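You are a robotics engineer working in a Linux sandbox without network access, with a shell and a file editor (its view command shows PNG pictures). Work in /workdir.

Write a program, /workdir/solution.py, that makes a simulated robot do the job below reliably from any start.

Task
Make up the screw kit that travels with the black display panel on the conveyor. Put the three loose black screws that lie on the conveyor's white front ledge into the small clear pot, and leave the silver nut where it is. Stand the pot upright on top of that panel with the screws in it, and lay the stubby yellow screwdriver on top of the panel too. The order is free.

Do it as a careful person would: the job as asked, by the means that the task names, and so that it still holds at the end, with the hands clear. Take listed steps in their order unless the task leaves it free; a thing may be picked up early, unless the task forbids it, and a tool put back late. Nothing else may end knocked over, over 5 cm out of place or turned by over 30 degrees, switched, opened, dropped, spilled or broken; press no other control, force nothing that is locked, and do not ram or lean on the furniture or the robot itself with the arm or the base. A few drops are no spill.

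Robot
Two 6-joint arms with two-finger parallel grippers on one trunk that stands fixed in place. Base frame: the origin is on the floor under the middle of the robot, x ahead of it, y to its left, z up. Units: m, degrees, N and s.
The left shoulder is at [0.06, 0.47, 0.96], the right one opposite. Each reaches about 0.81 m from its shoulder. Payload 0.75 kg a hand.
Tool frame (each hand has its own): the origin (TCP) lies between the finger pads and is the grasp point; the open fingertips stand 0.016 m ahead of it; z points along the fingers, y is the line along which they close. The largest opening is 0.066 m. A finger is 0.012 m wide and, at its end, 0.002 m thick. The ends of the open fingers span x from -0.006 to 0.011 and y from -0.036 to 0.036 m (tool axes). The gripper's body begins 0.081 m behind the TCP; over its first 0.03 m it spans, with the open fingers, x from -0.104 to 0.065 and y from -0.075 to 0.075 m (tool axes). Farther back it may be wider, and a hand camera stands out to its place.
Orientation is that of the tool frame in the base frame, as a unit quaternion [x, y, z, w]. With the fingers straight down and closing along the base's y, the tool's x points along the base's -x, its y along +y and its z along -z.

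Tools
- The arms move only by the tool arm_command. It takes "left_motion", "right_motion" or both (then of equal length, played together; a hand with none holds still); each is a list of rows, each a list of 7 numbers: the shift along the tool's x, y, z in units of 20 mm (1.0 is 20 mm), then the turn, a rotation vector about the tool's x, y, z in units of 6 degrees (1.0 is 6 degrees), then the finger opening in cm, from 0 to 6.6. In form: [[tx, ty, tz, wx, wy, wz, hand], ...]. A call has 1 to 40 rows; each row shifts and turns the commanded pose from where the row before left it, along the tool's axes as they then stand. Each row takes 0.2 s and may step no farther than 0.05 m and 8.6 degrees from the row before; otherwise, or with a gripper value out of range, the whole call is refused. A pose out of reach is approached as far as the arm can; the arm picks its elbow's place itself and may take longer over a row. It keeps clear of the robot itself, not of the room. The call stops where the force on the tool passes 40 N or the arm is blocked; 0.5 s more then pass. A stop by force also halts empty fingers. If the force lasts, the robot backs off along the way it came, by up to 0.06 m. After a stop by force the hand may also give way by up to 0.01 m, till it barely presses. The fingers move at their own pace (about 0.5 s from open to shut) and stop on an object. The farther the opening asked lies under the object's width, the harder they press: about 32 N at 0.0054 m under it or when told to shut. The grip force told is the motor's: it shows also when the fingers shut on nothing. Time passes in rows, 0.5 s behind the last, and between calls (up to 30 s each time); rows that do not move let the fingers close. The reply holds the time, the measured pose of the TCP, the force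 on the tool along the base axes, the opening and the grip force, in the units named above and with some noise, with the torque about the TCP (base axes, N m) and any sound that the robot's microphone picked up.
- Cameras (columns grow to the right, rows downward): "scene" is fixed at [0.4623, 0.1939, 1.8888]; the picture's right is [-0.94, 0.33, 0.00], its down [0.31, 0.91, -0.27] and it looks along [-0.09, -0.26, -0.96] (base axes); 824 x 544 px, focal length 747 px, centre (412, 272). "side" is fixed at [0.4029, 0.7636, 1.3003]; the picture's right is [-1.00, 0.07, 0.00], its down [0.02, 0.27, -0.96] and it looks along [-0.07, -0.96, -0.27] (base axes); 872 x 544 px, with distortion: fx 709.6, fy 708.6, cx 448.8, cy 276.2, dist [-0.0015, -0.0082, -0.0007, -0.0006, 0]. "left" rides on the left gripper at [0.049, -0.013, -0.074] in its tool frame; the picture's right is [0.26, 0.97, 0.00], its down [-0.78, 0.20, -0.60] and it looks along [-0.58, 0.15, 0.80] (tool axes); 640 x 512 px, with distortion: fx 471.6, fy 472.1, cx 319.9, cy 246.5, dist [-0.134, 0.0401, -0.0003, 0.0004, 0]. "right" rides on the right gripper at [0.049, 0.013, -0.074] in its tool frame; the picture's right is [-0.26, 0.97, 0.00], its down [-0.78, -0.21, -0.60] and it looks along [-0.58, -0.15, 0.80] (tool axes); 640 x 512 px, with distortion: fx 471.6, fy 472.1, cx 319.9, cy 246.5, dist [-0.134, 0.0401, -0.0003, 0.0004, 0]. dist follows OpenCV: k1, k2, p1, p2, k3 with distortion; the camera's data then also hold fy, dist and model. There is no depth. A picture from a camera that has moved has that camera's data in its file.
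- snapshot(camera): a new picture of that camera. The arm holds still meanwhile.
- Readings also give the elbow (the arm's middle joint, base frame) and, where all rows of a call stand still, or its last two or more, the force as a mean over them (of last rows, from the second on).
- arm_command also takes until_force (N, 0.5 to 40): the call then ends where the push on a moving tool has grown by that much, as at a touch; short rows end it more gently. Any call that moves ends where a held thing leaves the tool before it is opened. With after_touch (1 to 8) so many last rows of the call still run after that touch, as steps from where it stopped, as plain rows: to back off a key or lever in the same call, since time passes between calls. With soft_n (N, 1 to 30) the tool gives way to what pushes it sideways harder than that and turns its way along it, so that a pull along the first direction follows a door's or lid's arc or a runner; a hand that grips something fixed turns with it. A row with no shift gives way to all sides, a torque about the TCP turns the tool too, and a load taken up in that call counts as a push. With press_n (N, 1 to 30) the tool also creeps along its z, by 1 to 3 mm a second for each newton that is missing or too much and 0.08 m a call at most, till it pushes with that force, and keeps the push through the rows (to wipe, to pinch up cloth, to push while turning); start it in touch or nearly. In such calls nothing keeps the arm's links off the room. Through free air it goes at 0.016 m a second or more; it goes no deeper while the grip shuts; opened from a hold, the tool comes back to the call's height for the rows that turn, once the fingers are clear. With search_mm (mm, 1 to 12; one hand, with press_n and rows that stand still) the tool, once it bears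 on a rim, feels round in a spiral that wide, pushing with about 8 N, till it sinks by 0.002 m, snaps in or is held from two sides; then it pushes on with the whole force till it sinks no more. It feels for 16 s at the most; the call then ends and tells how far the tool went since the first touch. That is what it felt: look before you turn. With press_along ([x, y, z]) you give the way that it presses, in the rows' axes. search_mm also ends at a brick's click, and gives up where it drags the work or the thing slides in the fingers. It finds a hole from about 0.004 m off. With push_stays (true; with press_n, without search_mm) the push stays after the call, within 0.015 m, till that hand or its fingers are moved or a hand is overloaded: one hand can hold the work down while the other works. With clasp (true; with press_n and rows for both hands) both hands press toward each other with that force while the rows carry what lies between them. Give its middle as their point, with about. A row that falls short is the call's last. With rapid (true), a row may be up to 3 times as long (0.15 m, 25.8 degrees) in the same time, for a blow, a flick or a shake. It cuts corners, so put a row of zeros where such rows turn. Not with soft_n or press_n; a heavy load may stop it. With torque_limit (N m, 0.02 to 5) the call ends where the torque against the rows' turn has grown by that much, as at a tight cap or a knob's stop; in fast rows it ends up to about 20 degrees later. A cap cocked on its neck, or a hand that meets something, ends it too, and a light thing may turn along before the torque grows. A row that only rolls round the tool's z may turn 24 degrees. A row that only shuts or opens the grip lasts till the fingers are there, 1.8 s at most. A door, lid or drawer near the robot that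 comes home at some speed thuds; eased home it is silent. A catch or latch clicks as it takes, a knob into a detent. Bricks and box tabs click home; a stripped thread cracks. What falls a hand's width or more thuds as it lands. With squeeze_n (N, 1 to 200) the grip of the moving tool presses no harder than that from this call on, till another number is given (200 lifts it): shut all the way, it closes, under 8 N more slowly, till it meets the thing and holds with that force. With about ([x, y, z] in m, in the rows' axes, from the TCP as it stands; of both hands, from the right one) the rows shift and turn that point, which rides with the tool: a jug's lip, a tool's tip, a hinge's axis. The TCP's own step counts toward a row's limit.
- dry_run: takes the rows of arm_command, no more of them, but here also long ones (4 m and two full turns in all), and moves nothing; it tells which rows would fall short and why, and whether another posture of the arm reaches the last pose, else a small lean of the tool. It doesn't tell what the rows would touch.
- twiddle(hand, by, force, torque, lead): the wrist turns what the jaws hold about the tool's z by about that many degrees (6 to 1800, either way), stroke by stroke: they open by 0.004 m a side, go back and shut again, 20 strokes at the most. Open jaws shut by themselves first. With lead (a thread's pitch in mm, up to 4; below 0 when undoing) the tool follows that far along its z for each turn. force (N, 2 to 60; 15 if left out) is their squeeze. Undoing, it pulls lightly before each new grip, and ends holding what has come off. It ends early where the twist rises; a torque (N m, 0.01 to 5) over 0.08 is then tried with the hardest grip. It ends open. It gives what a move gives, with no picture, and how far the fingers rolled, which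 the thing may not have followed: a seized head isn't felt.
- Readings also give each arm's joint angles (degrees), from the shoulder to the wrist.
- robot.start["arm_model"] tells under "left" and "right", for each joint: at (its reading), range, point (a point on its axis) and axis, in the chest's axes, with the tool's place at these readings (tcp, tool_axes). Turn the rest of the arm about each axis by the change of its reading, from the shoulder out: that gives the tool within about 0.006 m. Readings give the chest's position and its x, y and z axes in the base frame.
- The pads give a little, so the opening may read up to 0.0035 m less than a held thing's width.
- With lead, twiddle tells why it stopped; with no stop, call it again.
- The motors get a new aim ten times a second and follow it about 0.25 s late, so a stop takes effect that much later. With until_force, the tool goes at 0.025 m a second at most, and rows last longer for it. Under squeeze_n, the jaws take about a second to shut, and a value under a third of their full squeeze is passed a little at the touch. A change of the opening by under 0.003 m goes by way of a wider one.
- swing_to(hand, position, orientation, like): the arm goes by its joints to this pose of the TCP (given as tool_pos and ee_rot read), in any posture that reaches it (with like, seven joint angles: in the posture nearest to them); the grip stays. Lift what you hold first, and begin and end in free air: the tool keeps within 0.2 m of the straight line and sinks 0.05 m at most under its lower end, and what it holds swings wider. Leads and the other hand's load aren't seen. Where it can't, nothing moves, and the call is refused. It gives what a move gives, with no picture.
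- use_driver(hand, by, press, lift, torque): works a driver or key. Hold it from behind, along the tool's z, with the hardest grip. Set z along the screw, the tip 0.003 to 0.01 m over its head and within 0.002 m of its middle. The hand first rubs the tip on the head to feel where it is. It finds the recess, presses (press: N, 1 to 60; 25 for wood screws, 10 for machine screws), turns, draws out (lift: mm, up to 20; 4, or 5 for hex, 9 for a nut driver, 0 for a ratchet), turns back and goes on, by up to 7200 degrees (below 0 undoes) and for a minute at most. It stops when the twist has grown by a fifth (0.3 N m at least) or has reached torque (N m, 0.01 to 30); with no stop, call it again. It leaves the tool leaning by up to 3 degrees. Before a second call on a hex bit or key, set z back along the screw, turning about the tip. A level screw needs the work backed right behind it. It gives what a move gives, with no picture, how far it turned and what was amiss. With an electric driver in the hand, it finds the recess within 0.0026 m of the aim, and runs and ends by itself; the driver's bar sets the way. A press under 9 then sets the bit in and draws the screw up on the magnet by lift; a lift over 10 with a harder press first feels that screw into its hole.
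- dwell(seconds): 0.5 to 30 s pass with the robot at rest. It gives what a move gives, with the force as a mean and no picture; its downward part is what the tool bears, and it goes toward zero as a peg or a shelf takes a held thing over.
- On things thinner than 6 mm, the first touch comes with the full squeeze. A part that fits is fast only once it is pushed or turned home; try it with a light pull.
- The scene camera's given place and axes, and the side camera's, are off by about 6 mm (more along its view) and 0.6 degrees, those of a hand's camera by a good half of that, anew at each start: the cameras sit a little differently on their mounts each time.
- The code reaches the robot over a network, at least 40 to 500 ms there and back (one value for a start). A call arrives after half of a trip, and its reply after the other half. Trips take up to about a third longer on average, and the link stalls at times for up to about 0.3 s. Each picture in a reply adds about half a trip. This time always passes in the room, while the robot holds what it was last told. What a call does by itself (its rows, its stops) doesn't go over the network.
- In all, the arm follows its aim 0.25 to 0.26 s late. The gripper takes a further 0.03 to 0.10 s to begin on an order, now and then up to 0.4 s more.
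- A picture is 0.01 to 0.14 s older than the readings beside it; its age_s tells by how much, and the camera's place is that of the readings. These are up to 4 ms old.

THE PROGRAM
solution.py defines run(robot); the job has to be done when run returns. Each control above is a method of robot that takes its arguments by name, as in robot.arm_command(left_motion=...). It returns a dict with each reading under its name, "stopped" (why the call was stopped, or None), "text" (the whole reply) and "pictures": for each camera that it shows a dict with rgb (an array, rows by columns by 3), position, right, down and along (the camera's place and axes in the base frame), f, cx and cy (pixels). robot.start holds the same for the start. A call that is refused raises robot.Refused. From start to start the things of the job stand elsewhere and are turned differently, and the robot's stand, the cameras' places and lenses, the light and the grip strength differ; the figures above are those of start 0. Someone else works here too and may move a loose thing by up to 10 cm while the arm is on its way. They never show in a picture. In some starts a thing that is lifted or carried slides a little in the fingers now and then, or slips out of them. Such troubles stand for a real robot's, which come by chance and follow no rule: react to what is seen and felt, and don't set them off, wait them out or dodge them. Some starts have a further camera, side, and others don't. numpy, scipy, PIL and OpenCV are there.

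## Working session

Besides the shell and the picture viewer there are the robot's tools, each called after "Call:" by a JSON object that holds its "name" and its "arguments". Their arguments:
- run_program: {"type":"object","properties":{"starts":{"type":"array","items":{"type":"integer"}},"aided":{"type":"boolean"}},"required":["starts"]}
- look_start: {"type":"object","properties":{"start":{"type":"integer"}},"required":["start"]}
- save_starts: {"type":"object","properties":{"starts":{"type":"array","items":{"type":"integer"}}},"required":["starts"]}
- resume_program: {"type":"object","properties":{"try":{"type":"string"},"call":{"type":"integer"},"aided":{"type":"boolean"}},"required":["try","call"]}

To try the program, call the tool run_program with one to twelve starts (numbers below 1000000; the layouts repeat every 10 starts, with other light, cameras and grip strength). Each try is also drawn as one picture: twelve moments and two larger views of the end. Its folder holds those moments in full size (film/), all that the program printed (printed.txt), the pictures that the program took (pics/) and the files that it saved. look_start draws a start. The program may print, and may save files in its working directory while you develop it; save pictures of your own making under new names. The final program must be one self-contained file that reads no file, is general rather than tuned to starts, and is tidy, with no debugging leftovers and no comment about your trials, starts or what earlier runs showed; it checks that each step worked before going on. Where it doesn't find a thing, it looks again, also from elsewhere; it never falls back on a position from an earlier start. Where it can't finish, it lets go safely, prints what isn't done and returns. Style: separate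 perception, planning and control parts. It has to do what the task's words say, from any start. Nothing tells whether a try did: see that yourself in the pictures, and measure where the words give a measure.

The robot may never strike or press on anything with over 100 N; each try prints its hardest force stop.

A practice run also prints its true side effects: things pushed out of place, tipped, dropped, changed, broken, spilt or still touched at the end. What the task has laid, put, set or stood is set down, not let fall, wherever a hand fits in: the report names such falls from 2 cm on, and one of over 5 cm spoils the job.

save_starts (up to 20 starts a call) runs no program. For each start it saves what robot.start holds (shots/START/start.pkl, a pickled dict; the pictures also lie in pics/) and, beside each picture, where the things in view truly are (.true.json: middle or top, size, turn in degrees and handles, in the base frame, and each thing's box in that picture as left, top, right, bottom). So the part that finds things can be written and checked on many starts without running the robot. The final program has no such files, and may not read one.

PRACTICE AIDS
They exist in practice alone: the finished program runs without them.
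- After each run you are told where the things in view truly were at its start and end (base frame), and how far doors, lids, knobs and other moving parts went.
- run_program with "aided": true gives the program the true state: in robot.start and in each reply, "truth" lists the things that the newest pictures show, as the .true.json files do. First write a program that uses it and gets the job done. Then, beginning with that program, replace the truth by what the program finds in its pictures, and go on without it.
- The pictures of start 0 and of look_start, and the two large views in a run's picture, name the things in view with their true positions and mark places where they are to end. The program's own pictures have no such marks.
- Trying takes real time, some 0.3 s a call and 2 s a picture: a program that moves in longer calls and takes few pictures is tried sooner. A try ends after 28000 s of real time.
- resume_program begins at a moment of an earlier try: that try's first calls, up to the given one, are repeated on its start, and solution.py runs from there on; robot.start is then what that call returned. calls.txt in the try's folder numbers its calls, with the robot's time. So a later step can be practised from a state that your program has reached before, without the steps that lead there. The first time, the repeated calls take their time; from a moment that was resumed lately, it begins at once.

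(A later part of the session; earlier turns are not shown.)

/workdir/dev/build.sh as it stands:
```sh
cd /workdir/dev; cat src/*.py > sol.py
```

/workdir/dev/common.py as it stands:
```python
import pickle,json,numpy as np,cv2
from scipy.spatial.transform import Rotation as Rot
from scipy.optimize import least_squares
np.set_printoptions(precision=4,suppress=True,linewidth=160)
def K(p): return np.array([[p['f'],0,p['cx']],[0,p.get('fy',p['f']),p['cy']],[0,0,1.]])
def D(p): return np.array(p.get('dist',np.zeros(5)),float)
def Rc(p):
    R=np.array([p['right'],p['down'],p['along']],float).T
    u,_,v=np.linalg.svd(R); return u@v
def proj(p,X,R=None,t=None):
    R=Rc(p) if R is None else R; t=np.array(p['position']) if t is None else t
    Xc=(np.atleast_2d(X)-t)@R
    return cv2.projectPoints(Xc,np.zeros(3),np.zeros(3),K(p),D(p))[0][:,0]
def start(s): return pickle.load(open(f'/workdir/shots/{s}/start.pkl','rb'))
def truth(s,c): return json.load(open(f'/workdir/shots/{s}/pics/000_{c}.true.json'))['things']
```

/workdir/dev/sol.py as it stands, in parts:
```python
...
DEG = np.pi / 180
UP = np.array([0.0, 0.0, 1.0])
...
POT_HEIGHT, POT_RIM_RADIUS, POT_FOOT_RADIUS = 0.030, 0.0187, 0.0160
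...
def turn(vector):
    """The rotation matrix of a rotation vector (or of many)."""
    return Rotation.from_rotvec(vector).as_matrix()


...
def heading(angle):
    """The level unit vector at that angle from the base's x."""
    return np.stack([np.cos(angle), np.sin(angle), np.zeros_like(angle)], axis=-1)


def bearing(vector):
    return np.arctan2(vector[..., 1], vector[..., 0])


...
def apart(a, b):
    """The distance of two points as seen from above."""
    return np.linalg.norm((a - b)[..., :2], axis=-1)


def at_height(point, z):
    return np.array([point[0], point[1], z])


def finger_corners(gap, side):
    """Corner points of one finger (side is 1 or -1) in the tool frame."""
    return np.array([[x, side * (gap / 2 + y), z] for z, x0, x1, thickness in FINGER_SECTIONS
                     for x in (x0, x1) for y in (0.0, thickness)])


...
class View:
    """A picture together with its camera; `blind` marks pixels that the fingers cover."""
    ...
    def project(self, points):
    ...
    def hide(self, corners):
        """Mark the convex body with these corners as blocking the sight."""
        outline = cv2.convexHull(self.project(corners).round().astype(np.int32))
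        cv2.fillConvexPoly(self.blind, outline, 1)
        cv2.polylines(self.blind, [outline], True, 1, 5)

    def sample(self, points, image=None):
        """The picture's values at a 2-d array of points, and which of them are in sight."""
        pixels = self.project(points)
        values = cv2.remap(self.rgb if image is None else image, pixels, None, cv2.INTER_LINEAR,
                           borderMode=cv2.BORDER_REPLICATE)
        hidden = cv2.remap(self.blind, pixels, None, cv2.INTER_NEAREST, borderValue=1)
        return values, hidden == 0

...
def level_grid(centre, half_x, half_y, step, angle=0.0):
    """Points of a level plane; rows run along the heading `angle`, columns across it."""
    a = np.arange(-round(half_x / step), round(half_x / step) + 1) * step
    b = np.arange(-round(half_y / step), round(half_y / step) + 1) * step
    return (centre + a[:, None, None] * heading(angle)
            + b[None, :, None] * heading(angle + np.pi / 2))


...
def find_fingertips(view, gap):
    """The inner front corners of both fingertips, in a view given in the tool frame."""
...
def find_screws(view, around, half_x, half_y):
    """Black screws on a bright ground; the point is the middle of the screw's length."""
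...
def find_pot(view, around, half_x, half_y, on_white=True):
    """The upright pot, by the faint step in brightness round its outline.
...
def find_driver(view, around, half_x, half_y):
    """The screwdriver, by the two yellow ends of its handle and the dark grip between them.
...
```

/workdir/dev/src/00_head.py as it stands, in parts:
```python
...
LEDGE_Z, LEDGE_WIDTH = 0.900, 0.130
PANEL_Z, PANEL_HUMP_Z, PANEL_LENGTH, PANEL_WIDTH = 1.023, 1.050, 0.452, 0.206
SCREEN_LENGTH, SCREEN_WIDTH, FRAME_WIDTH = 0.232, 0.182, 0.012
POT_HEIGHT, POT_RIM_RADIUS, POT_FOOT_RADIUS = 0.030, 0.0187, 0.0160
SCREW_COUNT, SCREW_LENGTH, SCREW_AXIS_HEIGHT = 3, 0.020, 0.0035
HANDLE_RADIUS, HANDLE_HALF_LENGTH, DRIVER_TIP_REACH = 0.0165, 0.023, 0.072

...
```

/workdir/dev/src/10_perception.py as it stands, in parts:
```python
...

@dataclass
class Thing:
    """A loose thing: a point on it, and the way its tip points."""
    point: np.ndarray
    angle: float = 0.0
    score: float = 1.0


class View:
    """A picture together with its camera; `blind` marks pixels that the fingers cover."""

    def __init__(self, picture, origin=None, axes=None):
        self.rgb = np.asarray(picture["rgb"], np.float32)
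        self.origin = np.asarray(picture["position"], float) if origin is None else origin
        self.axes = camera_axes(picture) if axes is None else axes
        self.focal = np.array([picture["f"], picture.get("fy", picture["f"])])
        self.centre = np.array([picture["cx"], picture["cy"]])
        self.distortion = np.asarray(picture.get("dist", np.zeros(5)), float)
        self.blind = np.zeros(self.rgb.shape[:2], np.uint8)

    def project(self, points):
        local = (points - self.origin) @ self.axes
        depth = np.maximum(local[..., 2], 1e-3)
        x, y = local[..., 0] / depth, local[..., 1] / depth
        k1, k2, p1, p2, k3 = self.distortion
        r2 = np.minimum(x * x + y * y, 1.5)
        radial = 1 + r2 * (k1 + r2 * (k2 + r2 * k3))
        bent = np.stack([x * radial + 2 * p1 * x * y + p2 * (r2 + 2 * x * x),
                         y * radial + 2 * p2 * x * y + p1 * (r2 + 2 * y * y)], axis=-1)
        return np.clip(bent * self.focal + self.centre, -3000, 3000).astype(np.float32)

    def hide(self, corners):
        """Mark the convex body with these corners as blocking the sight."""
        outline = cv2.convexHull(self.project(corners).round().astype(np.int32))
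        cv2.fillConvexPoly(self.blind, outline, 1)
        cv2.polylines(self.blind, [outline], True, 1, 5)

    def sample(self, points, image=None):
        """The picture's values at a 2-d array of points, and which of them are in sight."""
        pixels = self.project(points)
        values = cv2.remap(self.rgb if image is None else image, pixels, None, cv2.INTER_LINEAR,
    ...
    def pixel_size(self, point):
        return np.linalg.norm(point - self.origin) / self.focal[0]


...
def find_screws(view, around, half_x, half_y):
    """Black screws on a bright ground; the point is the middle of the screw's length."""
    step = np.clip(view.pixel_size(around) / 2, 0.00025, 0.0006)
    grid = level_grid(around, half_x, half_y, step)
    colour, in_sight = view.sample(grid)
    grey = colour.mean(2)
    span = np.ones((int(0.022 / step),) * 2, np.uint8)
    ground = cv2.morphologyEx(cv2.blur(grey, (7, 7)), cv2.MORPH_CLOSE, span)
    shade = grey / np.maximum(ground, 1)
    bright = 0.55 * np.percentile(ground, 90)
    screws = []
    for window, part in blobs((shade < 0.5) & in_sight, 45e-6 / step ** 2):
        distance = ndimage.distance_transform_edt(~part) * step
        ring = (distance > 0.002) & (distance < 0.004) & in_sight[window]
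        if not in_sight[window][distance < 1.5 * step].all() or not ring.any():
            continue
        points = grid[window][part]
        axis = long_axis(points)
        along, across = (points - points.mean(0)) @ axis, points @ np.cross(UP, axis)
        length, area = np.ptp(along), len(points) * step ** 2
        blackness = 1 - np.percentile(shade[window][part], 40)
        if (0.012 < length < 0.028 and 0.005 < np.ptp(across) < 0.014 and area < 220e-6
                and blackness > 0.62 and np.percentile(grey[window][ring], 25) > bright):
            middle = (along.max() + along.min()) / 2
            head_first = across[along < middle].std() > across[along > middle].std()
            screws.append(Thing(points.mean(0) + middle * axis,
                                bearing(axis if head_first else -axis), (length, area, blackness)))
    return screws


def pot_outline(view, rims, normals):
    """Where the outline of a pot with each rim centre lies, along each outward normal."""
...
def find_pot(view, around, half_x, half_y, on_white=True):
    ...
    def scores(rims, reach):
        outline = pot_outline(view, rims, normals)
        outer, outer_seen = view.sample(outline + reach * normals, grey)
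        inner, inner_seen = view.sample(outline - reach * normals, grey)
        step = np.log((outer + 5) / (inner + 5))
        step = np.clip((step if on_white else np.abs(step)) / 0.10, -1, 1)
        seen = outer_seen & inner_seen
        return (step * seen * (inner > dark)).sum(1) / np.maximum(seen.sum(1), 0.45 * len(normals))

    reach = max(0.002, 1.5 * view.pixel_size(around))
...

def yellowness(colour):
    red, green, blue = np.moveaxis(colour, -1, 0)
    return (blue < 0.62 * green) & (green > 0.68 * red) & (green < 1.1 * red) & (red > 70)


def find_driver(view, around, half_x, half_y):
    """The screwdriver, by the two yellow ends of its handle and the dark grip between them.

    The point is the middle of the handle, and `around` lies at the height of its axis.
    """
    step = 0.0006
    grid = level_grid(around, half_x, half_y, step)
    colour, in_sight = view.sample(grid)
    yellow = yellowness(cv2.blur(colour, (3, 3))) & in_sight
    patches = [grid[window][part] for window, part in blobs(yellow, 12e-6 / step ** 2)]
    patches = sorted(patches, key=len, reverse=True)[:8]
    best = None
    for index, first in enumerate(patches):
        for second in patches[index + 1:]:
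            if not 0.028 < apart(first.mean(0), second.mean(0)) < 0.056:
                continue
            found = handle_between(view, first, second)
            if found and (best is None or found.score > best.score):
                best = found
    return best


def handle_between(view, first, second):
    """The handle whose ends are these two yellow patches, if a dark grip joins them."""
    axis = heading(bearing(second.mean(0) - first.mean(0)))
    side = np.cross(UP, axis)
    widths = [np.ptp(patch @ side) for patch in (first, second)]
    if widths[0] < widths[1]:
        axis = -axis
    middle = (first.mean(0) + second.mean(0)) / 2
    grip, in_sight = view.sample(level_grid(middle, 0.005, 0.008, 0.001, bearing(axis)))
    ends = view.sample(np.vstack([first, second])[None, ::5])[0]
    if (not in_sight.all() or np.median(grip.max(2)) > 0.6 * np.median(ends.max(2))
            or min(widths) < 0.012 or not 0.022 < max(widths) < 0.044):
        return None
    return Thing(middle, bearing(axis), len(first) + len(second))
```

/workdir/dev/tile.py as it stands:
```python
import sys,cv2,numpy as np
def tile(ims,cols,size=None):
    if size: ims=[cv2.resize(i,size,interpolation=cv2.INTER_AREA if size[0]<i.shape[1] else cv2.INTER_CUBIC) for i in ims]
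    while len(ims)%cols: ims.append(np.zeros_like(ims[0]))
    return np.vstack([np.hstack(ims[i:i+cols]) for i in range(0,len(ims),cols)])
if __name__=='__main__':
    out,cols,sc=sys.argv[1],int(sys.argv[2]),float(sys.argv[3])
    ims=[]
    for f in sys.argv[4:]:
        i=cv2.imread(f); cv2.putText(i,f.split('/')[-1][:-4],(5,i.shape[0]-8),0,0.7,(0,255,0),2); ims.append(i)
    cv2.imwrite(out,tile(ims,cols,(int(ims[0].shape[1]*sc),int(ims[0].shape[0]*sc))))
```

```bash
cd /workdir/dev; cat > a7.py <<'E'
from common import *
from sol import *
def mount(p,r,h):
    Rt=Rot.from_quat(r[h+'_ee_rot']).as_matrix()
    o,A=Rt.T@(p['position']-r[h+'_tool_pos']),Rt.T@Rc(p)
    c=find_fingertips(View(p,o,A),0.066)
    if c is None: return None
    span=c[0]-c[1]; Rz=turn(UP*(np.pi/2-bearing(span)))
    o2=np.array([0.0075,0,0.016])+Rz@(o-c.mean(0))*0.066/np.linalg.norm(span)
    return o,A,o2,Rz@A,bearing(span)/DEG-90
for s in (3,5,8):
    L=pickle.load(open(f'../runs/003_start{s}/log.pkl','rb')); M={}
    for tag,h,cp,cq,r in L:
        if 'time_s' in r: last=r; ltag=tag; continue
        if h in r['pictures'] and last[h+'_finger_gap']>0.06:
            m=mount(r['pictures'][h],last,h)
            if m is not None:
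                print(s,h,ltag,((m[2]-m[0])*1000).round(1),round(m[4],2))
                if ltag=='potlean' or h not in M: M[h]=m
    for tag,h,cp,cq,r in L:
        if 'time_s' in r: last=r; ltag=tag; continue
        if h not in r['pictures'] or h not in M: continue
        p=r['pictures'][h]; o,A,o2,A2,_=M[h]
        Rt=Rc(p)@A.T; tp=p['position']-Rt@o
        v=View(p,tp+Rt@o2,Rt@A2)
        for sd in(1,-1): v.hide(tp+finger_corners(last[h+'_finger_gap'],sd)@Rt.T)
        tr=r['truth']
        S=find_screws(v,at_height(tp,0.9035),0.08,0.22); P=find_pot(v,at_height(tp,0.93),0.08,0.2)
        pairs=[]
        for t,n in [(t,'black screw') for t in S]+[(P,'small pot')]:
            if t is None: continue
            c=[np.array(c['centre']) for c in tr if c['name']==n]
            if not c: continue
            c=min(c,key=lambda c:apart(c,t.point))
            if apart(c,t.point)<0.035: pairs.append((t.point,at_height(c,t.point[2]),n[6]))
        out=''
        if len(pairs)>=2:
            a=np.array([q[0] for q in pairs]); b=np.array([q[1] for q in pairs])
            def f(x):
                E=turn(x[:3]); oo=tp+x[3:]+E@(v.origin-tp); d=(a-v.origin)@E.T
                X=oo+d*((b[:,2]-oo[2])/d[:,2])[:,None]
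                return np.r_[(X-b)[:,:2].ravel()/0.0005,x[:3]/0.1,x[3:]/0.01]
            x=least_squares(f,np.zeros(6)).x; out=f'E={(x[:3]/DEG).round(1)} t={(x[3:]*1e3).round(1)}'
        near=min(pairs,key=lambda q:apart(q[1],tp)) if pairs else None
        print(s,h[0],f'{ltag:8s}',len(S),len(pairs),'pot',P and round(float(P.score),2),'z',round(tp[2],3),near and (near[2],((near[0]-near[1])[:2]*1e3).round(1).tolist()),out)
E
python3 a7.py
```

```text
3 right potlean [3.8 0.7 4.9] -0.08
3 left potlean [-0.5  3.8 -2.9] 0.45
3 left panel [-0.4  4.8 -2.8] 0.36
3 left panel [ 0.1  4.1 -3.2] 0.45
3 left drv [-0.1  4.1 -2.8] 0.27
3 left drv [-0.4  3.3 -3.6] 0.54
3 r high     3 4 pot 1.0 z 1.086 ('s', [2.2, 2.3]) E=[0.  0.3 1.9] t=[-0.8 -3.5 -0.3]
3 r mid      2 3 pot 1.0 z 1.011 ('s', [1.1, 2.8]) E=[ 0.1 -1.1  0.9] t=[-3.2 -3.1  0.1]
3 r low      1 2 pot 0.74 z 0.971 ('s', [-0.6, 2.7]) E=[-0.2 -0.6  1.6] t=[ 0.2 -2.5  1. ]
3 r y+       1 1 pot 0.63 z 0.966 ('s', [0.7, 2.6]) 
3 r y-       0 1 pot 0.6 z 0.957 ('p', [1.2, 2.6]) 
3 r x-       1 2 pot 0.99 z 0.956 ('s', [-1.0, 3.0]) E=[-0.5 -0.7  1.2] t=[ 0.4 -2.9 -0.2]
3 r lowest   0 0 pot 0.5 z 0.944 None 
3 r up       1 2 pot 1.0 z 0.991 ('s', [0.4, 2.7]) E=[-0.4 -0.3  1.7] t=[-0.6 -2.1  0.5]
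3 r pot      2 3 pot 1.0 z 1.007 ('p', [-0.6, 3.7]) E=[-0.1 -1.3  1. ] t=[-1.1 -3.5  0. ]
3 r pot      2 3 pot 1.0 z 0.979 ('p', [-1.6, 3.7]) E=[-0.1 -1.5  0.7] t=[ 0.4 -3.6 -0. ]
3 r potlean  1 2 pot 0.86 z 0.996 ('p', [-1.4, 5.5]) E=[-0.7 -0.3  1.1] t=[ 1.2 -4.6  0.6]
3 l high     2 3 pot 1.0 z 1.084 ('s', [8.9, 3.9]) E=[-1.4  0.7 -2.2] t=[-6.7  2.  -0.6]
3 l mid      2 3 pot 1.0 z 1.008 ('s', [7.0, 1.1]) E=[-0.7 -1.6 -1.4] t=[-9.8  0.5  0.3]
3 l low      2 2 pot None z 0.969 ('s', [5.4, -0.3]) E=[-0.4  1.2 -0.9] t=[-3.7  1.   2. ]
3 l y+       1 1 pot 0.64 z 0.953 ('s', [6.4, 1.8]) 
3 l y-       2 2 pot None z 0.965 ('s', [5.5, -0.1]) E=[-0.6  1.1 -0.9] t=[-3.8  1.   2.2]
3 l x-       2 2 pot 0.59 z 0.957 ('s', [4.7, -0.2]) E=[-0.3  0.9 -0.9] t=[-3.8  0.9  1.3]
3 l lowest   2 2 pot 0.63 z 0.946 ('s', [4.4, -1.1]) E=[-0.3  0.7 -0.7] t=[-3.5  1.5  1.9]
3 l up       2 3 pot 0.65 z 0.99 ('s', [6.8, 0.7]) E=[-1.2 -1.2 -1.2] t=[-8.4  1.4  0.1]
3 l pot      1 2 pot 1.0 z 1.018 ('p', [2.9, 0.0]) E=[-1.3  0.7 -1.6] t=[-1.5  2.4  1.3]
3 l pot      1 2 pot 1.0 z 0.98 ('p', [1.4, -1.0]) E=[-1.5  0.2 -1.3] t=[-0.9  2.7  1. ]
3 l potlean  1 2 pot 0.86 z 0.995 ('p', [1.5, -2.6]) E=[-0.7  0.6 -2.3] t=[-0.6  3.5  1.8]
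3 l panel    0 0 pot None z 1.097 None 
3 l panel    0 0 pot None z 1.071 None 
3 l drv      2 1 pot 0.55 z 1.097 ('s', [17.6, 12.5]) 
3 l drv      1 0 pot None z 0.994 None 
3 l go       1 1 pot None z 1.113 ('s', [14.7, 14.0]) 
3 l go       0 0 pot 0.53 z 1.117 None 
5 right potlean [-3.   0.   4.6] 0.25
5 left potlean [ 3.2 -2.  -2.4] -0.09
5 left drv [ 3.1 -2.6 -2.9] -0.09
5 left go [-14.3  -8.8   1.1] 0.0
5 left go [ 4.2 -2.9 -2.2] -0.18
5 r high     3 4 pot 1.0 z 1.079 ('s', [3.8, 5.2]) E=[ 1.   0.9 -0.1] t=[-0.8 -7.7 -4.4]
5 r mid      1 2 pot 1.0 z 1.001 ('s', [1.0, 4.4]) E=[-1.3  0.3 -0.1] t=[-0.5 -2.1 -0.3]
5 r low      0 0 pot None z 0.966 None 
5 r y+       0 0 pot None z 0.961 None 
5 r y-       0 0 pot None z 0.944 None 
5 r x-       1 2 pot 0.6 z 0.945 ('s', [-0.9, 5.1]) E=[-0.9 -0.1 -0.6] t=[ 0.7 -4.3 -0.1]
5 r lowest   1 1 pot None z 0.939 ('s', [-1.5, 4.6]) 
5 r up       1 2 pot 0.79 z 0.984 ('s', [0.2, 4.2]) E=[-1.1  0.1 -0.1] t=[-0.1 -2.6  0.3]
5 r pot      1 2 pot 1.0 z 1.01 ('p', [0.4, 5.7]) E=[-0.8 -0.3 -0.8] t=[-0.9 -4.6  0.3]
5 r pot      0 1 pot 0.83 z 0.972 ('p', [-0.8, 5.7]) 
5 r potlean  1 2 pot 0.92 z 0.982 ('p', [-1.8, 6.3]) E=[-0.7 -0.8 -0.3] t=[ 1.2 -5.7  0.9]
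5 l high     3 4 pot 1.0 z 1.082 ('s', [10.9, 5.7]) E=[-2.8  1.2  3.3] t=[-6.8  1.   2.2]
5 l mid      2 3 pot 0.98 z 1.006 ('s', [6.9, 3.3]) E=[-1.7 -2.4  4.1] t=[-10.8  -0.7   1.9]
5 l low      1 2 pot 0.93 z 0.971 ('s', [-0.8, 3.0]) E=[-1.1  1.7  3. ] t=[-0.6 -1.4  1.5]
5 l y+       1 1 pot 0.58 z 0.954 ('s', [-3.0, 4.2]) 
5 l y-       2 3 pot 0.83 z 0.965 ('s', [5.0, 1.3]) E=[ 0.6 -1.2  4.2] t=[-5.2 -1.8  5.7]
5 l x-       2 2 pot 0.57 z 0.953 ('s', [4.3, -0.2]) E=[-1.   0.4  4.6] t=[-3.5 -0.4  3.3]
5 l lowest   1 1 pot 0.57 z 0.943 ('s', [-2.0, 2.3]) 
5 l up       2 3 pot 1.0 z 0.989 ('s', [6.0, 2.4]) E=[-0.7 -2.4  4.2] t=[-8.9 -1.7  2.9]
5 l pot      2 3 pot 0.97 z 1.014 ('p', [5.3, 2.4]) E=[-2.4  0.5  3.2] t=[-4.1  2.   4.1]
5 l pot      2 3 pot 1.0 z 0.976 ('p', [2.9, 1.1]) E=[-2.3  0.4  3.5] t=[-1.6  2.1  3.9]
5 l potlean  1 2 pot 0.91 z 0.989 ('p', [3.2, 0.2]) E=[-2.4 -0.2  2.7] t=[-2.9  2.5  4.3]
5 l panel    0 0 pot 0.62 z 1.097 None 
5 l panel    0 0 pot None z 1.072 None 
5 l drv      2 3 pot 0.97 z 1.092 ('s', [4.4, 9.8]) E=[-2.  -1.1  3.5] t=[-13.1  -3.7   1.6]
5 l drv      1 1 pot 0.52 z 0.989 ('s', [0.2, 5.1]) 
5 l go       2 3 pot 0.97 z 1.109 ('s', [6.1, 11.6]) E=[-2.3 -1.1  3.9] t=[-17.6  -1.7   3.5]
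5 l go       1 0 pot 0.57 z 1.115 None 
8 right potlean [-3.8 -1.8  3.3] -0.25
8 left potlean [ 1.4  2.  -3.7] 0.0
8 left go [-13.4  -5.2  -1.8] 0.0
8 r high     3 4 pot 1.0 z 1.078 ('s', [4.5, -3.6]) E=[0.9 0.2 1.1] t=[-3.5 -0.2  2.6]
8 r mid      2 2 pot 0.64 z 0.999 ('s', [2.6, -1.9]) E=[1.2 0.7 0.2] t=[-1.2 -0.2  1.6]
8 r low      1 1 pot None z 0.964 ('s', [1.7, -1.4]) 
8 r y+       0 0 pot None z 0.958 None 
8 r y-       1 1 pot None z 0.943 ('s', [1.0, -0.9]) 
8 r x-       1 2 pot 0.88 z 0.945 ('s', [1.2, -0.8]) E=[ 0.3 -0.1  0.6] t=[-1.1  0.3  1. ]
8 r lowest   1 1 pot None z 0.938 ('s', [0.9, -0.8]) 
8 r up       1 1 pot 0.53 z 0.981 ('s', [2.0, -1.7]) 
8 r pot      2 3 pot 0.97 z 0.995 ('p', [1.8, -1.4]) E=[ 1.  -0.8  0.1] t=[-2.3 -0.2  2.2]
8 r pot      2 3 pot 0.88 z 0.965 ('p', [1.0, -0.7]) E=[ 0.9 -1.2 -0.1] t=[-1.3 -0.4  1.9]
8 r potlean  1 2 pot 0.79 z 0.983 ('p', [1.5, 0.1]) E=[0.9 0.2 0.2] t=[-1.2 -1.   1.5]
8 l high     3 4 pot 1.0 z 1.084 ('s', [-10.0, -1.6]) E=[ 0.  -2.5  2. ] t=[ 2.3  0.8 -0.4]
8 l mid      2 3 pot 0.79 z 1.007 ('s', [-7.3, -0.0]) E=[ 0.8 -5.4  2. ] t=[-2.1 -1.3  1.9]
8 l low      2 2 pot None z 0.968 ('s', [-5.2, 0.8]) E=[-0.5 -1.6  2.1] t=[3.8 0.1 1.5]
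8 l y+       1 1 pot 0.6 z 0.955 ('s', [-7.7, 1.5]) 
8 l y-       2 2 pot None z 0.963 ('s', [-4.9, 0.9]) E=[-0.6 -1.4  2.2] t=[3.7 0.  1.6]
8 l x-       2 2 pot None z 0.955 ('s', [-5.5, 1.3]) E=[-0.9 -1.6  1.7] t=[ 4.3 -0.7  1.4]
8 l lowest   1 1 pot 0.53 z 0.944 ('s', [-6.6, 2.4]) 
8 l up       2 2 pot None z 0.99 ('s', [-6.4, 0.2]) E=[-0.3 -2.   2.4] t=[3.7 0.6 1.7]
8 l pot      1 2 pot 0.95 z 1.016 ('p', [-4.9, 1.1]) E=[-0.6 -2.   1.7] t=[1.9 0.1 1. ]
8 l pot      1 2 pot 0.92 z 0.976 ('p', [-2.6, 2.1]) E=[-0.4 -1.5  1.9] t=[ 1.7 -1.3  1.3]
8 l potlean  1 2 pot 0.73 z 0.989 ('p', [-3.3, 3.2]) E=[-1.6 -1.8  1.5] t=[ 1.6 -1.3  2. ]
8 l panel    0 0 pot None z 1.099 None 
8 l panel    0 0 pot 0.51 z 1.072 None 
8 l drv      2 2 pot None z 1.094 ('s', [-15.1, -2.5]) E=[ 0.1 -2.8  3.1] t=[2.3 0.7 0.5]
8 l drv      1 1 pot None z 0.99 ('s', [-9.2, 0.9]) 
8 l go       2 2 pot None z 1.112 ('s', [-14.5, -6.0]) E=[ 0.7 -2.2  3.8] t=[1.6 1.4 0.2]
8 l go       0 0 pot 0.57 z 1.115 None 
```

```bash
cd /workdir/dev; cat > views3.py <<'E'
from common import *
from sol import *
from tile import tile
def mount(p,r,h):
    Rt=Rot.from_quat(r[h+'_ee_rot']).as_matrix()
    o,A=Rt.T@(p['position']-r[h+'_tool_pos']),Rt.T@Rc(p)
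    c=find_fingertips(View(p,o,A),0.066)
    span=c[0]-c[1]; Rz=turn(UP*(np.pi/2-bearing(span)))
    return o,A,np.array([0.0075,0,0.016])+Rz@(o-c.mean(0))*0.066/np.linalg.norm(span),Rz@A
def views(s):
    L=pickle.load(open(f'../runs/003_start{s}/log.pkl','rb')); M={}; out={}
    for k in range(2):
      for tag,h,cp,cq,r in L:
        if 'time_s' in r: last=r; ltag=tag; continue
        if h not in r['pictures']: continue
        p=r['pictures'][h]
        if k==0:
            if ltag=='potlean': M[h]=mount(p,last,h)
            continue
        o,A,o2,A2=M[h]; Rt=Rc(p)@A.T; tp=p['position']-Rt@o
        v=View(p,tp+Rt@o2,Rt@A2); v.tp=tp; v.truth=r['truth']
        for sd in(1,-1): v.hide(tp+finger_corners(last[h+'_finger_gap'],sd)@Rt.T)
        out.setdefault((h[0],ltag),[]).append(v)
    return out
def canvas(v):
    im=v.rgb[:,:,::-1].astype(np.uint8).copy()
    cv2.drawContours(im,cv2.findContours(v.blind,cv2.RETR_LIST,cv2.CHAIN_APPROX_NONE)[0],-1,(255,0,255),1); return im
def crop(v,c,half,pts=(),size=400,stretch=False):
    u=v.project(c); k=size/(2*half); A=np.array([[k,0,size/2-k*u[0]],[0,k,size/2-k*u[1]]])
    im=cv2.warpAffine(canvas(v),A,(size,size),flags=cv2.INTER_CUBIC)
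    if stretch: im=np.clip((im.astype(float)-100)*1.7,0,255).astype(np.uint8)
    for q in pts:
        for w in v.project(np.atleast_2d(q)): cv2.circle(im,tuple((A@np.r_[w,1]).round().astype(int).tolist()),1,(0,0,255),-1)
    return im
N=heading(np.linspace(0,2*np.pi,24,endpoint=False))
def potpts(P): return [P.point+POT_RIM_RADIUS*N,P.point+POT_FOOT_RADIUS*N-UP*POT_HEIGHT]
if __name__=='__main__':
    ims=[]
    for s in (3,8):
        V=views(s)
        for v in V['r','x-']+V['r','potlean']+V['l','pot'][1:]+V['r','pot'][1:]:
            P=find_pot(v,at_height(v.tp,0.93),0.08,0.1); ims.append(crop(v,P.point,110,potpts(P),stretch=True))
    for s in (3,8):
        for v in views(s)['l','drv'][:2]:
            d=find_driver(v,at_height(v.tp,0.9165),0.1,0.1)
            im=v.sample(level_grid(d.point+0.02*heading(d.angle),0.06,0.06,0.0003,d.angle))[0][:400,:400,::-1].astype(np.uint8).copy()
            for k in range(-4,9): cv2.line(im,(120,int(200+(k-2)*100/3)),(135 if k else 280,int(200+(k-2)*100/3)),(0,0,255))
            cv2.line(im,(200,0),(200,400),(0,0,255))
            ims.append(im)
    cv2.imwrite('../pics/a.png',tile(ims,4))
E
python3 views3.py
```

```text
(no output)
```

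View /workdir/pics/a.png

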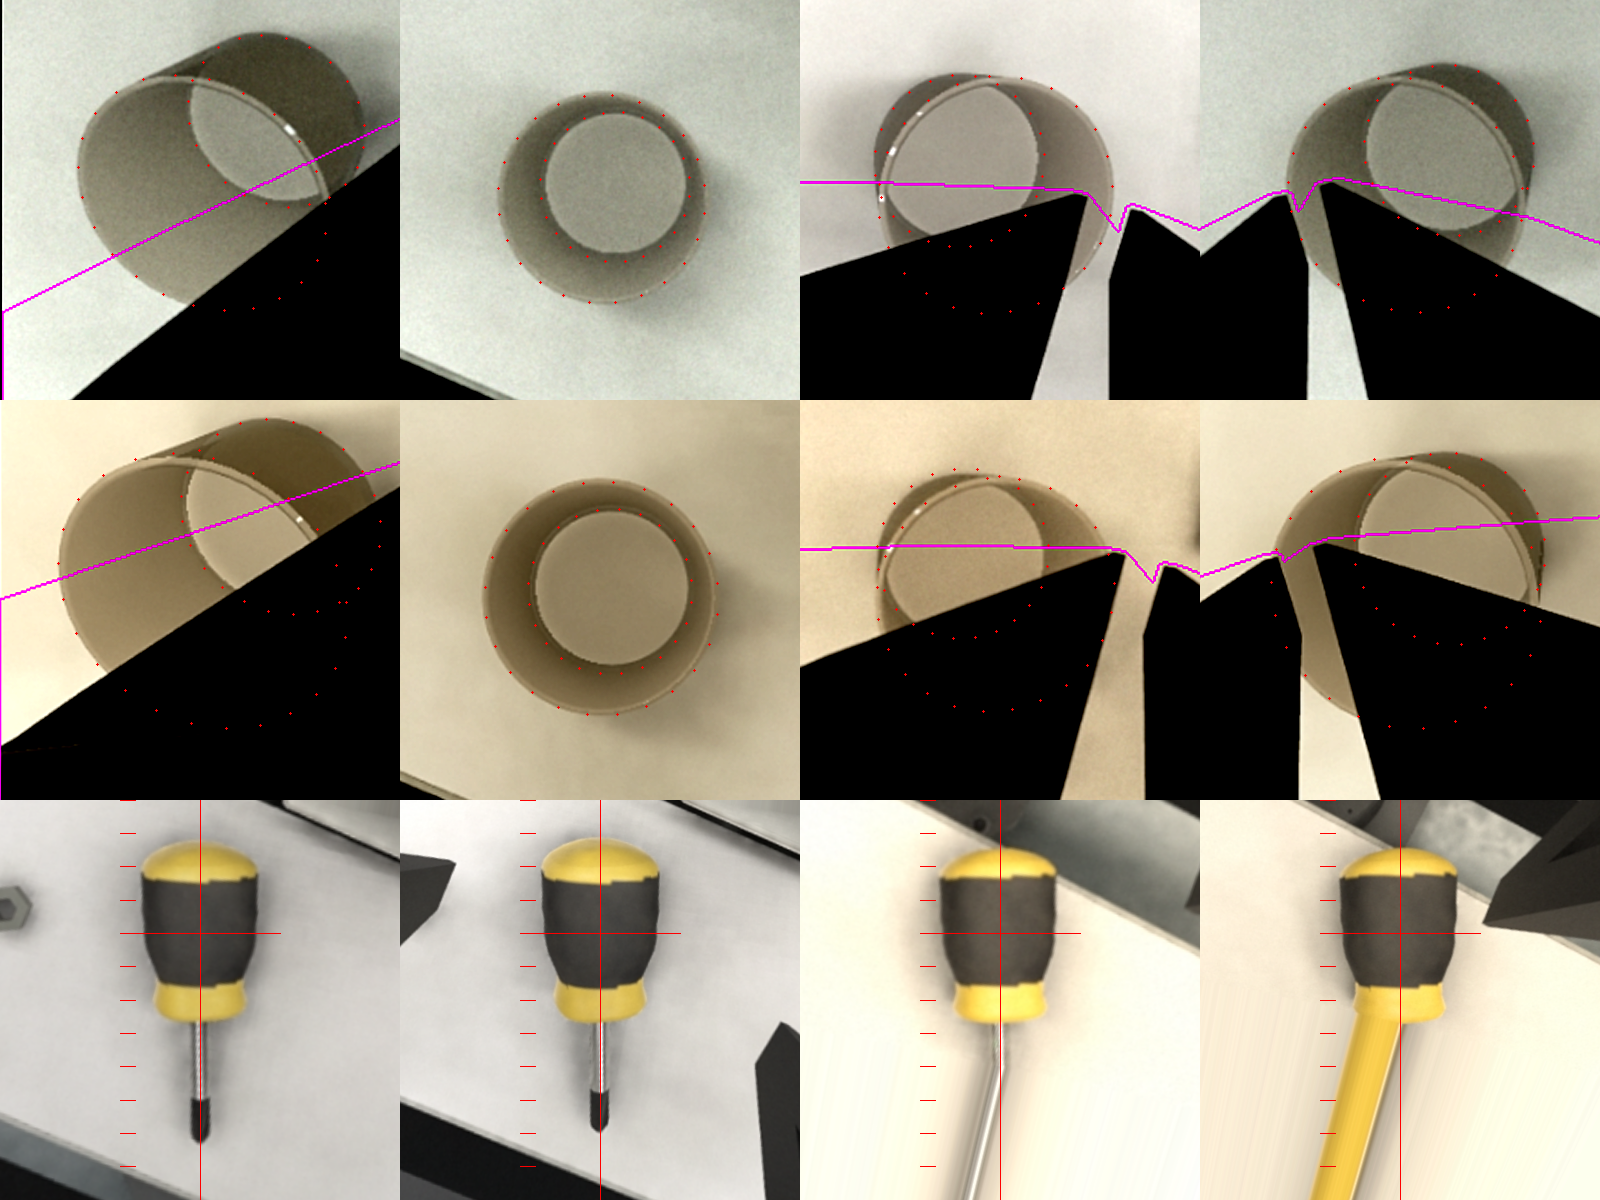

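```bash
cd /workdir/dev; df -h /workdir | tail -1; python3 - <<'E'
import re
s=open('src/10_perception.py').read()
s=s.replace('''    def hide(self, corners):
        """Mark the convex body with these corners as blocking the sight."""
        outline = cv2.convexHull(self.project(corners).round().astype(np.int32))
        cv2.fillConvexPoly(self.blind, outline, 1)
        cv2.polylines(self.blind, [outline], True, 1, 5)
''','''    def hide(self, corners):
        """Mark the dark body that lies within these corners as blocking the sight."""
        body = np.zeros_like(self.blind)
        cv2.fillConvexPoly(body, cv2.convexHull(self.project(corners).astype(np.int32)), 1)
        grey = self.rgb.mean(2)
        body &= grey < 0.55 * np.percentile(grey, 90)
        self.blind |= cv2.dilate(body, np.ones((5, 5), np.uint8))
''')
s=s.replace("    return Thing(middle, bearing(axis), len(first) + len(second))","    return Thing(middle - HANDLE_SETBACK * axis, bearing(axis), len(first) + len(second))")
s=s.replace("The point is the middle of the handle, and","The point lies in the thickest part of the handle;")
s=s.replace("bearing(axis if head_first else -axis), (length, area, blackness)))","bearing(axis if head_first else -axis), length))")
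s=s.replace('''        outline = pot_outline(view, rims, normals)
        outer, outer_seen = view.sample(outline + reach * normals, grey)
        inner, inner_seen = view.sample(outline - reach * normals, grey)
        step = np.log((outer + 5) / (inner + 5))
        step = np.clip((step if on_white else np.abs(step)) / 0.10, -1, 1)
        seen = outer_seen & inner_seen
''','''        outline = pot_outline(view, rims, normals)
        (inner, inner_seen), (outer, outer_seen), (beyond, _) = (
            view.sample(outline + offset * reach * normals, grey) for offset in (-1, 1, 3))
        step, slope = np.log((outer + 5) / (inner + 5)), np.log((beyond + 5) / (outer + 5))
        step = step - np.maximum(slope, 0) if on_white else np.abs(step) - np.abs(slope)
        step = np.clip(step / 0.08, -0.3, 1)
        seen = outer_seen & inner_seen
''')
s+='''@dataclass
class Conveyor:
    """Where the ledge and the panel are. `angle` is the heading from the one to the other."""
    angle: float
    ledge: np.ndarray
    panel: np.ndarray
    screen: np.ndarray

    @property
    def inward(self):
        return heading(self.angle)

    @property
    def lengthwise(self):
        return heading(self.angle + np.pi / 2)

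    def ledge_at(self, y):
        return self.ledge + self.lengthwise * (y - self.ledge[1]) / self.lengthwise[1]

    def on_ledge(self, point):
        return abs((point - self.ledge) @ self.inward) < LEDGE_WIDTH / 2 + 0.005


def find_ledge(view):
    """The middle and the heading of the first white band ahead of the robot."""
    step, best = 0.002, None
    width = round(LEDGE_WIDTH / step)
    for angle in np.arange(-15, 15.1, 0.5) * DEG:
        grid = level_grid(np.array([0.38, 0.0, LEDGE_Z]), 0.24, 0.4, step, angle)[:, ::4]
        colour, in_sight = view.sample(grid)
        profile = (colour.min(2) * in_sight).sum(1) / np.maximum(in_sight.sum(1), 10)
        band = np.lib.stride_tricks.sliding_window_view(profile[3:], width - 8).min(1)
        rise = band - profile[:len(band)]
        front = np.argmax(rise)
        if best is None or rise[front] > best[0]:
            middle = grid[front].mean(0) + (1.5 * step + LEDGE_WIDTH / 2) * heading(angle)
            best = rise[front], middle, angle
    return best[1:] if best[0] > 30 else None


def find_conveyor(view):
    """The ledge, and behind it the black panel with the lighter screen in its frame."""
    ledge = find_ledge(view)
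    if ledge is None:
        return None
    middle, angle = ledge
    step = 0.002
    grid = level_grid(at_height(middle + 0.2 * heading(angle), PANEL_Z), 0.17, 0.6, step, angle)
    colour, in_sight = view.sample(grid)
    light = colour.max(2)
    darkness = np.where(light < 0.36 * np.percentile(light[in_sight], 90), 1, -1) * in_sight
    x, y, _ = np.moveaxis(level_grid(np.zeros(3), PANEL_WIDTH / 2 + 0.01,
                                     PANEL_LENGTH / 2 + 0.01, step), -1, 0)
    body = (abs(x) < PANEL_WIDTH / 2) & (abs(y) < PANEL_LENGTH / 2)
    best = None
    for side in (1, -1):
        offset = side * ((PANEL_LENGTH - SCREEN_LENGTH) / 2 - FRAME_WIDTH)
        screen = (abs(x) < SCREEN_WIDTH / 2) & (abs(y - offset) < SCREEN_LENGTH / 2)
        pattern = np.where(body & ~screen, 1, -1).astype(np.float32)
        match = cv2.matchTemplate(darkness.astype(np.float32), pattern, cv2.TM_CCORR)
        row, column = np.unravel_index(np.argmax(match), match.shape)
        score = match[row, column] / pattern.size
        if best is None or score > best[0]:
            panel = grid[row + pattern.shape[0] // 2, column + pattern.shape[1] // 2]
            best = score, panel, panel + offset * heading(angle + np.pi / 2)
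    return Conveyor(angle, middle, *best[1:]) if best[0] > 0.5 else None


'''
open('src/10_perception.py','w').write(s)
s=open('src/00_head.py').read()
s=s.replace("HANDLE_RADIUS, HANDLE_HALF_LENGTH, DRIVER_TIP_REACH = 0.0165, 0.023, 0.072","HANDLE_RADIUS, HANDLE_SETBACK, DRIVER_TIP_REACH = 0.0165, 0.005, 0.070")
s=s.replace("0.030, 0.0187, 0.0160","0.030, 0.0185, 0.0158")
open('src/00_head.py','w').write(s)
E
sh build.sh; cat > a6.py <<'E'
from common import *
from sol import *
import time
for s in range(20):
    d=start(s); pan=np.array([t for t in truth(s,'scene') if t['name']=='display panel'][0]['centre'])
    t0=time.time(); c=find_conveyor(View(d['pictures']['scene']))
    print(s,c and (round(c.angle/DEG,1).item(),((c.ledge-pan)*1e3).round().tolist()[0],((c.panel-pan)*1e3).round().tolist()[:2],((c.screen-c.panel)*1e3).round().tolist()[1]),end='; ')
print(time.time()-t0)
E
python3 a6.py; python3 a7.py | awk '{print $7}' | tr '\n' ' '
```

```text
/dev/vda        252G  1.7G   80G   3% /
0 (0.0, -200.0, [-2.0, -13.0], 98.0); 1 (-1.0, -204.0, [-6.0, 1.0], 98.0); 2 (0.5, -190.0, [4.0, -16.0], 98.0); 3 (-0.5, -198.0, [0.0, 6.0], 98.0); 4 (0.0, -194.0, [2.0, -5.0], 98.0); 5 (-0.5, -194.0, [1.0, -1.0], 98.0); 6 (0.0, -204.0, [-4.0, -1.0], 98.0); 7 (0.0, -200.0, [-2.0, -5.0], 98.0); 8 (0.0, -196.0, [2.0, -15.0], 98.0); 9 (-0.5, -228.0, [-2.0, -4.0], 98.0); 10 (0.0, -210.0, [-10.0, 9.0], 98.0); 11 (-0.5, -190.0, [6.0, -4.0], 98.0); 12 (0.5, -186.0, [9.0, -2.0], 98.0); 13 (0.5, -186.0, [14.0, -240.0], -98.0); 14 (0.0, -200.0, [-2.0, -1.0], 98.0); 15 (0.5, -204.0, [-7.0, 1.0], 98.0); 16 (0.5, -198.0, [-2.0, -5.0], 98.0); 17 (0.5, -190.0, [6.0, -2.0], 98.0); 18 (0.0, -196.0, [0.0, 11.0], 98.0); 19 (0.0, -194.0, [4.0, -3.0], 98.0); 0.2991349697113037
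-0.08 0.45 0.36 -3.2] 0.27 0.54 0.95 0.94 0.94 0.68 0.92 0.78 0.81 0.9 0.71 0.83 0.65 1.0 1.0 None None None None None 0.65 0.8 0.89 0.67 None None None None None None 0.25 -2.4] -2.9] 0.0 -2.2] 0.83 0.66 0.65 0.78 0.58 0.89 0.58 0.64 0.77 0.84 0.53 1.0 1.0 1.0 None 0.83 None None 1.0 0.66 0.95 0.93 None None 0.97 None 0.99 None -0.25 -3.7] 0.0 1.0 0.83 0.56 None None 1.0 None 0.74 0.94 0.96 0.72 0.99 1.0 None None None None None 0.69 0.89 0.99 0.68 None None None None None None 
```

```bash
cd /workdir/dev; python3 - <<'E'
s=open('src/10_perception.py').read()
s=s.replace('''        band = np.lib.stride_tricks.sliding_window_view(profile[3:], width - 8).min(1)
        rise = band - profile[:len(band)]
''','''        strips = np.lib.stride_tricks.sliding_window_view(profile, width + 7)
        band, gap_behind = strips[:, 3:width - 4].min(1), strips[:, width - 2:].min(1)
        rise = band - (strips[:, 0] + gap_behind) / 2
''')
s=s.replace('''        pattern = np.where(body & ~screen, 1, -1).astype(np.float32)
        match = cv2.matchTemplate(darkness.astype(np.float32), pattern, cv2.TM_CCORR)
        row, column = np.unravel_index(np.argmax(match), match.shape)
        score = match[row, column] / pattern.size
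''','''        frame = body & ~screen & (side * (y - offset) > -SCREEN_LENGTH / 2)
        pattern = np.select([frame, body & ~screen], [4, 1], -1).astype(np.float32)
        weight = cv2.matchTemplate(abs(darkness), abs(pattern), cv2.TM_CCORR)
        match = (cv2.matchTemplate(darkness, pattern, cv2.TM_CCORR)
                 / np.maximum(weight, 0.6 * abs(pattern).sum()))
        row, column = np.unravel_index(np.argmax(match), match.shape)
        score = match[row, column]
''')
s=s.replace('''    darkness = np.where(light < 0.36 * np.percentile(light[in_sight], 90), 1, -1) * in_sight
''','''    dark = light < 0.36 * np.percentile(light[in_sight], 90)
    darkness = (np.where(dark, 1, -1) * in_sight).astype(np.float32)
''')
a=s.index("    best = None\n    for _ in range(4):"); b=s.index("def yellowness")
s=s[:a]+'''    seeds = rims[coarse > coarse.max() - 0.1]
    seed = seeds[apart(seeds, rims[np.argmax(coarse)]) < 0.005].mean(0)
    sight = (seed - view.origin) / (seed - view.origin)[2]
    near = np.vstack([level_grid(seed + rise * sight, 0.0036, 0.0036, 0.0003).reshape(-1, 3)
                      for rise in np.linspace(-0.008, 0.008, 9)])
    fine = scores(near, max(0.0005, 1.5 * view.pixel_size(seed)))
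    if fine.max() < 0.68:
        return None
    return Thing(near[fine > fine.max() - 0.03].mean(0), score=fine.max())


'''+s[b:]
open('src/10_perception.py','w').write(s)
E
sh build.sh; python3 a6.py; cat > a8.py <<'E'
from views3 import *
for s in(3,5,8):
    for k,vs in views(s).items():
        for v in vs:
            P=find_pot(v,at_height(v.tp,0.93),0.08,0.15); c=[t['centre'] for t in v.truth if t['name']=='small pot']
            if P: print(s,*k,round(float(P.score),2),c and ((P.point-c[0]-[0,0,.015])*1e3).round(1).tolist(),end=' | ')
E
python3 a8.py
```

```text
0 (0.0, -200.0, [-2.0, -13.0], 98.0); 1 (-0.5, -200.0, [-4.0, -0.0], 98.0); 2 (0.5, -190.0, [4.0, -16.0], 98.0); 3 (-0.5, -198.0, [0.0, 6.0], 98.0); 4 (0.0, -194.0, [2.0, -5.0], 98.0); 5 (0.0, -194.0, [2.0, 1.0], 98.0); 6 (0.5, -204.0, [-4.0, -1.0], 98.0); 7 (0.0, -200.0, [-2.0, -7.0], 98.0); 8 (-0.5, -196.0, [0.0, -14.0], 98.0); 9 (-0.5, -200.0, [-2.0, -4.0], 98.0); 10 (0.0, -208.0, [-10.0, 9.0], 98.0); 11 (-0.5, -190.0, [6.0, -4.0], 98.0); 12 (0.5, -186.0, [9.0, -2.0], 98.0); 13 (0.5, -186.0, [10.0, -12.0], 98.0); 14 (0.0, -200.0, [-2.0, -1.0], 98.0); 15 (0.5, -204.0, [-7.0, 1.0], 98.0); 16 (0.5, -198.0, [-2.0, -5.0], 98.0); 17 (0.5, -190.0, [6.0, -2.0], 98.0); 18 (0.0, -196.0, [0.0, 11.0], 98.0); 19 (0.0, -194.0, [4.0, -3.0], 98.0); 0.34516072273254395
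3 r high 1.0 [4.2, 0.6, 6.2] | 3 r mid 1.0 [3.8, 1.6, 4.0] | 3 r low 0.98 [2.1, 1.7, 2.6] | 3 r y- 0.94 [1.8, 1.8, 2.7] | 3 r x- 0.99 [1.1, 2.4, 2.0] | 3 r lowest 0.8 [0.9, 3.1, 0.7] | 3 r up 1.0 [3.1, 1.7, 3.1] | 3 r pot 1.0 [0.3, 2.6, 4.9] | 3 r pot 1.0 [-0.8, 2.6, 3.6] | 3 r potlean 0.8 [-0.8, 4.9, 5.0] | 3 l high 1.0 [14.1, 7.9, 3.5] | 3 l mid 1.0 [12.1, 6.8, 3.9] | 3 l pot 1.0 [3.4, 0.8, 4.3] | 3 l pot 1.0 [2.1, -0.5, 2.5] | 3 l potlean 0.81 [1.7, -2.4, 2.8] | 5 r high 1.0 [3.2, 3.1, 6.8] | 5 r mid 1.0 [1.1, 2.4, 4.5] | 5 r y+ 1.0 [-0.5, 2.9, 4.0] | 5 r x- 0.89 [-1.9, 5.8, 0.2] | 5 r up 1.0 [0.4, 2.7, 3.8] | 5 r pot 1.0 [1.2, 3.9, 6.9] | 5 r pot 1.0 [-0.3, 4.4, 4.9] | 5 r potlean 0.86 [-1.1, 6.0, 4.0] | 5 l high 1.0 [2.6, 9.7, 1.7] | 5 l mid 1.0 [-1.6, 6.1, -2.1] | 5 l low 1.0 [-3.1, 6.8, 0.6] | 5 l y- 0.88 [-5.1, 1.9, -6.1] | 5 l up 1.0 [-2.4, 5.8, -1.0] | 5 l pot 0.92 [6.0, 3.6, 4.0] | 5 l pot 0.94 [3.4, 1.5, 1.0] | 5 l potlean 0.93 [3.0, 0.3, 0.0] | 8 r high 1.0 [5.5, -5.3, 5.4] | 8 r mid 0.83 [4.6, -3.1, 2.5] | 8 r x- 1.0 [2.3, -1.8, 1.2] | 8 r up 0.73 [3.4, -0.7, -2.8] | 8 r pot 0.97 [2.4, -1.7, 3.0] | 8 r pot 1.0 [1.5, -1.3, 2.7] | 8 r potlean 0.75 [1.9, 0.3, 3.0] | 8 l pot 0.95 [-4.2, 1.9, 4.2] | 8 l pot 0.99 [-2.4, 2.4, 2.1] | 
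```

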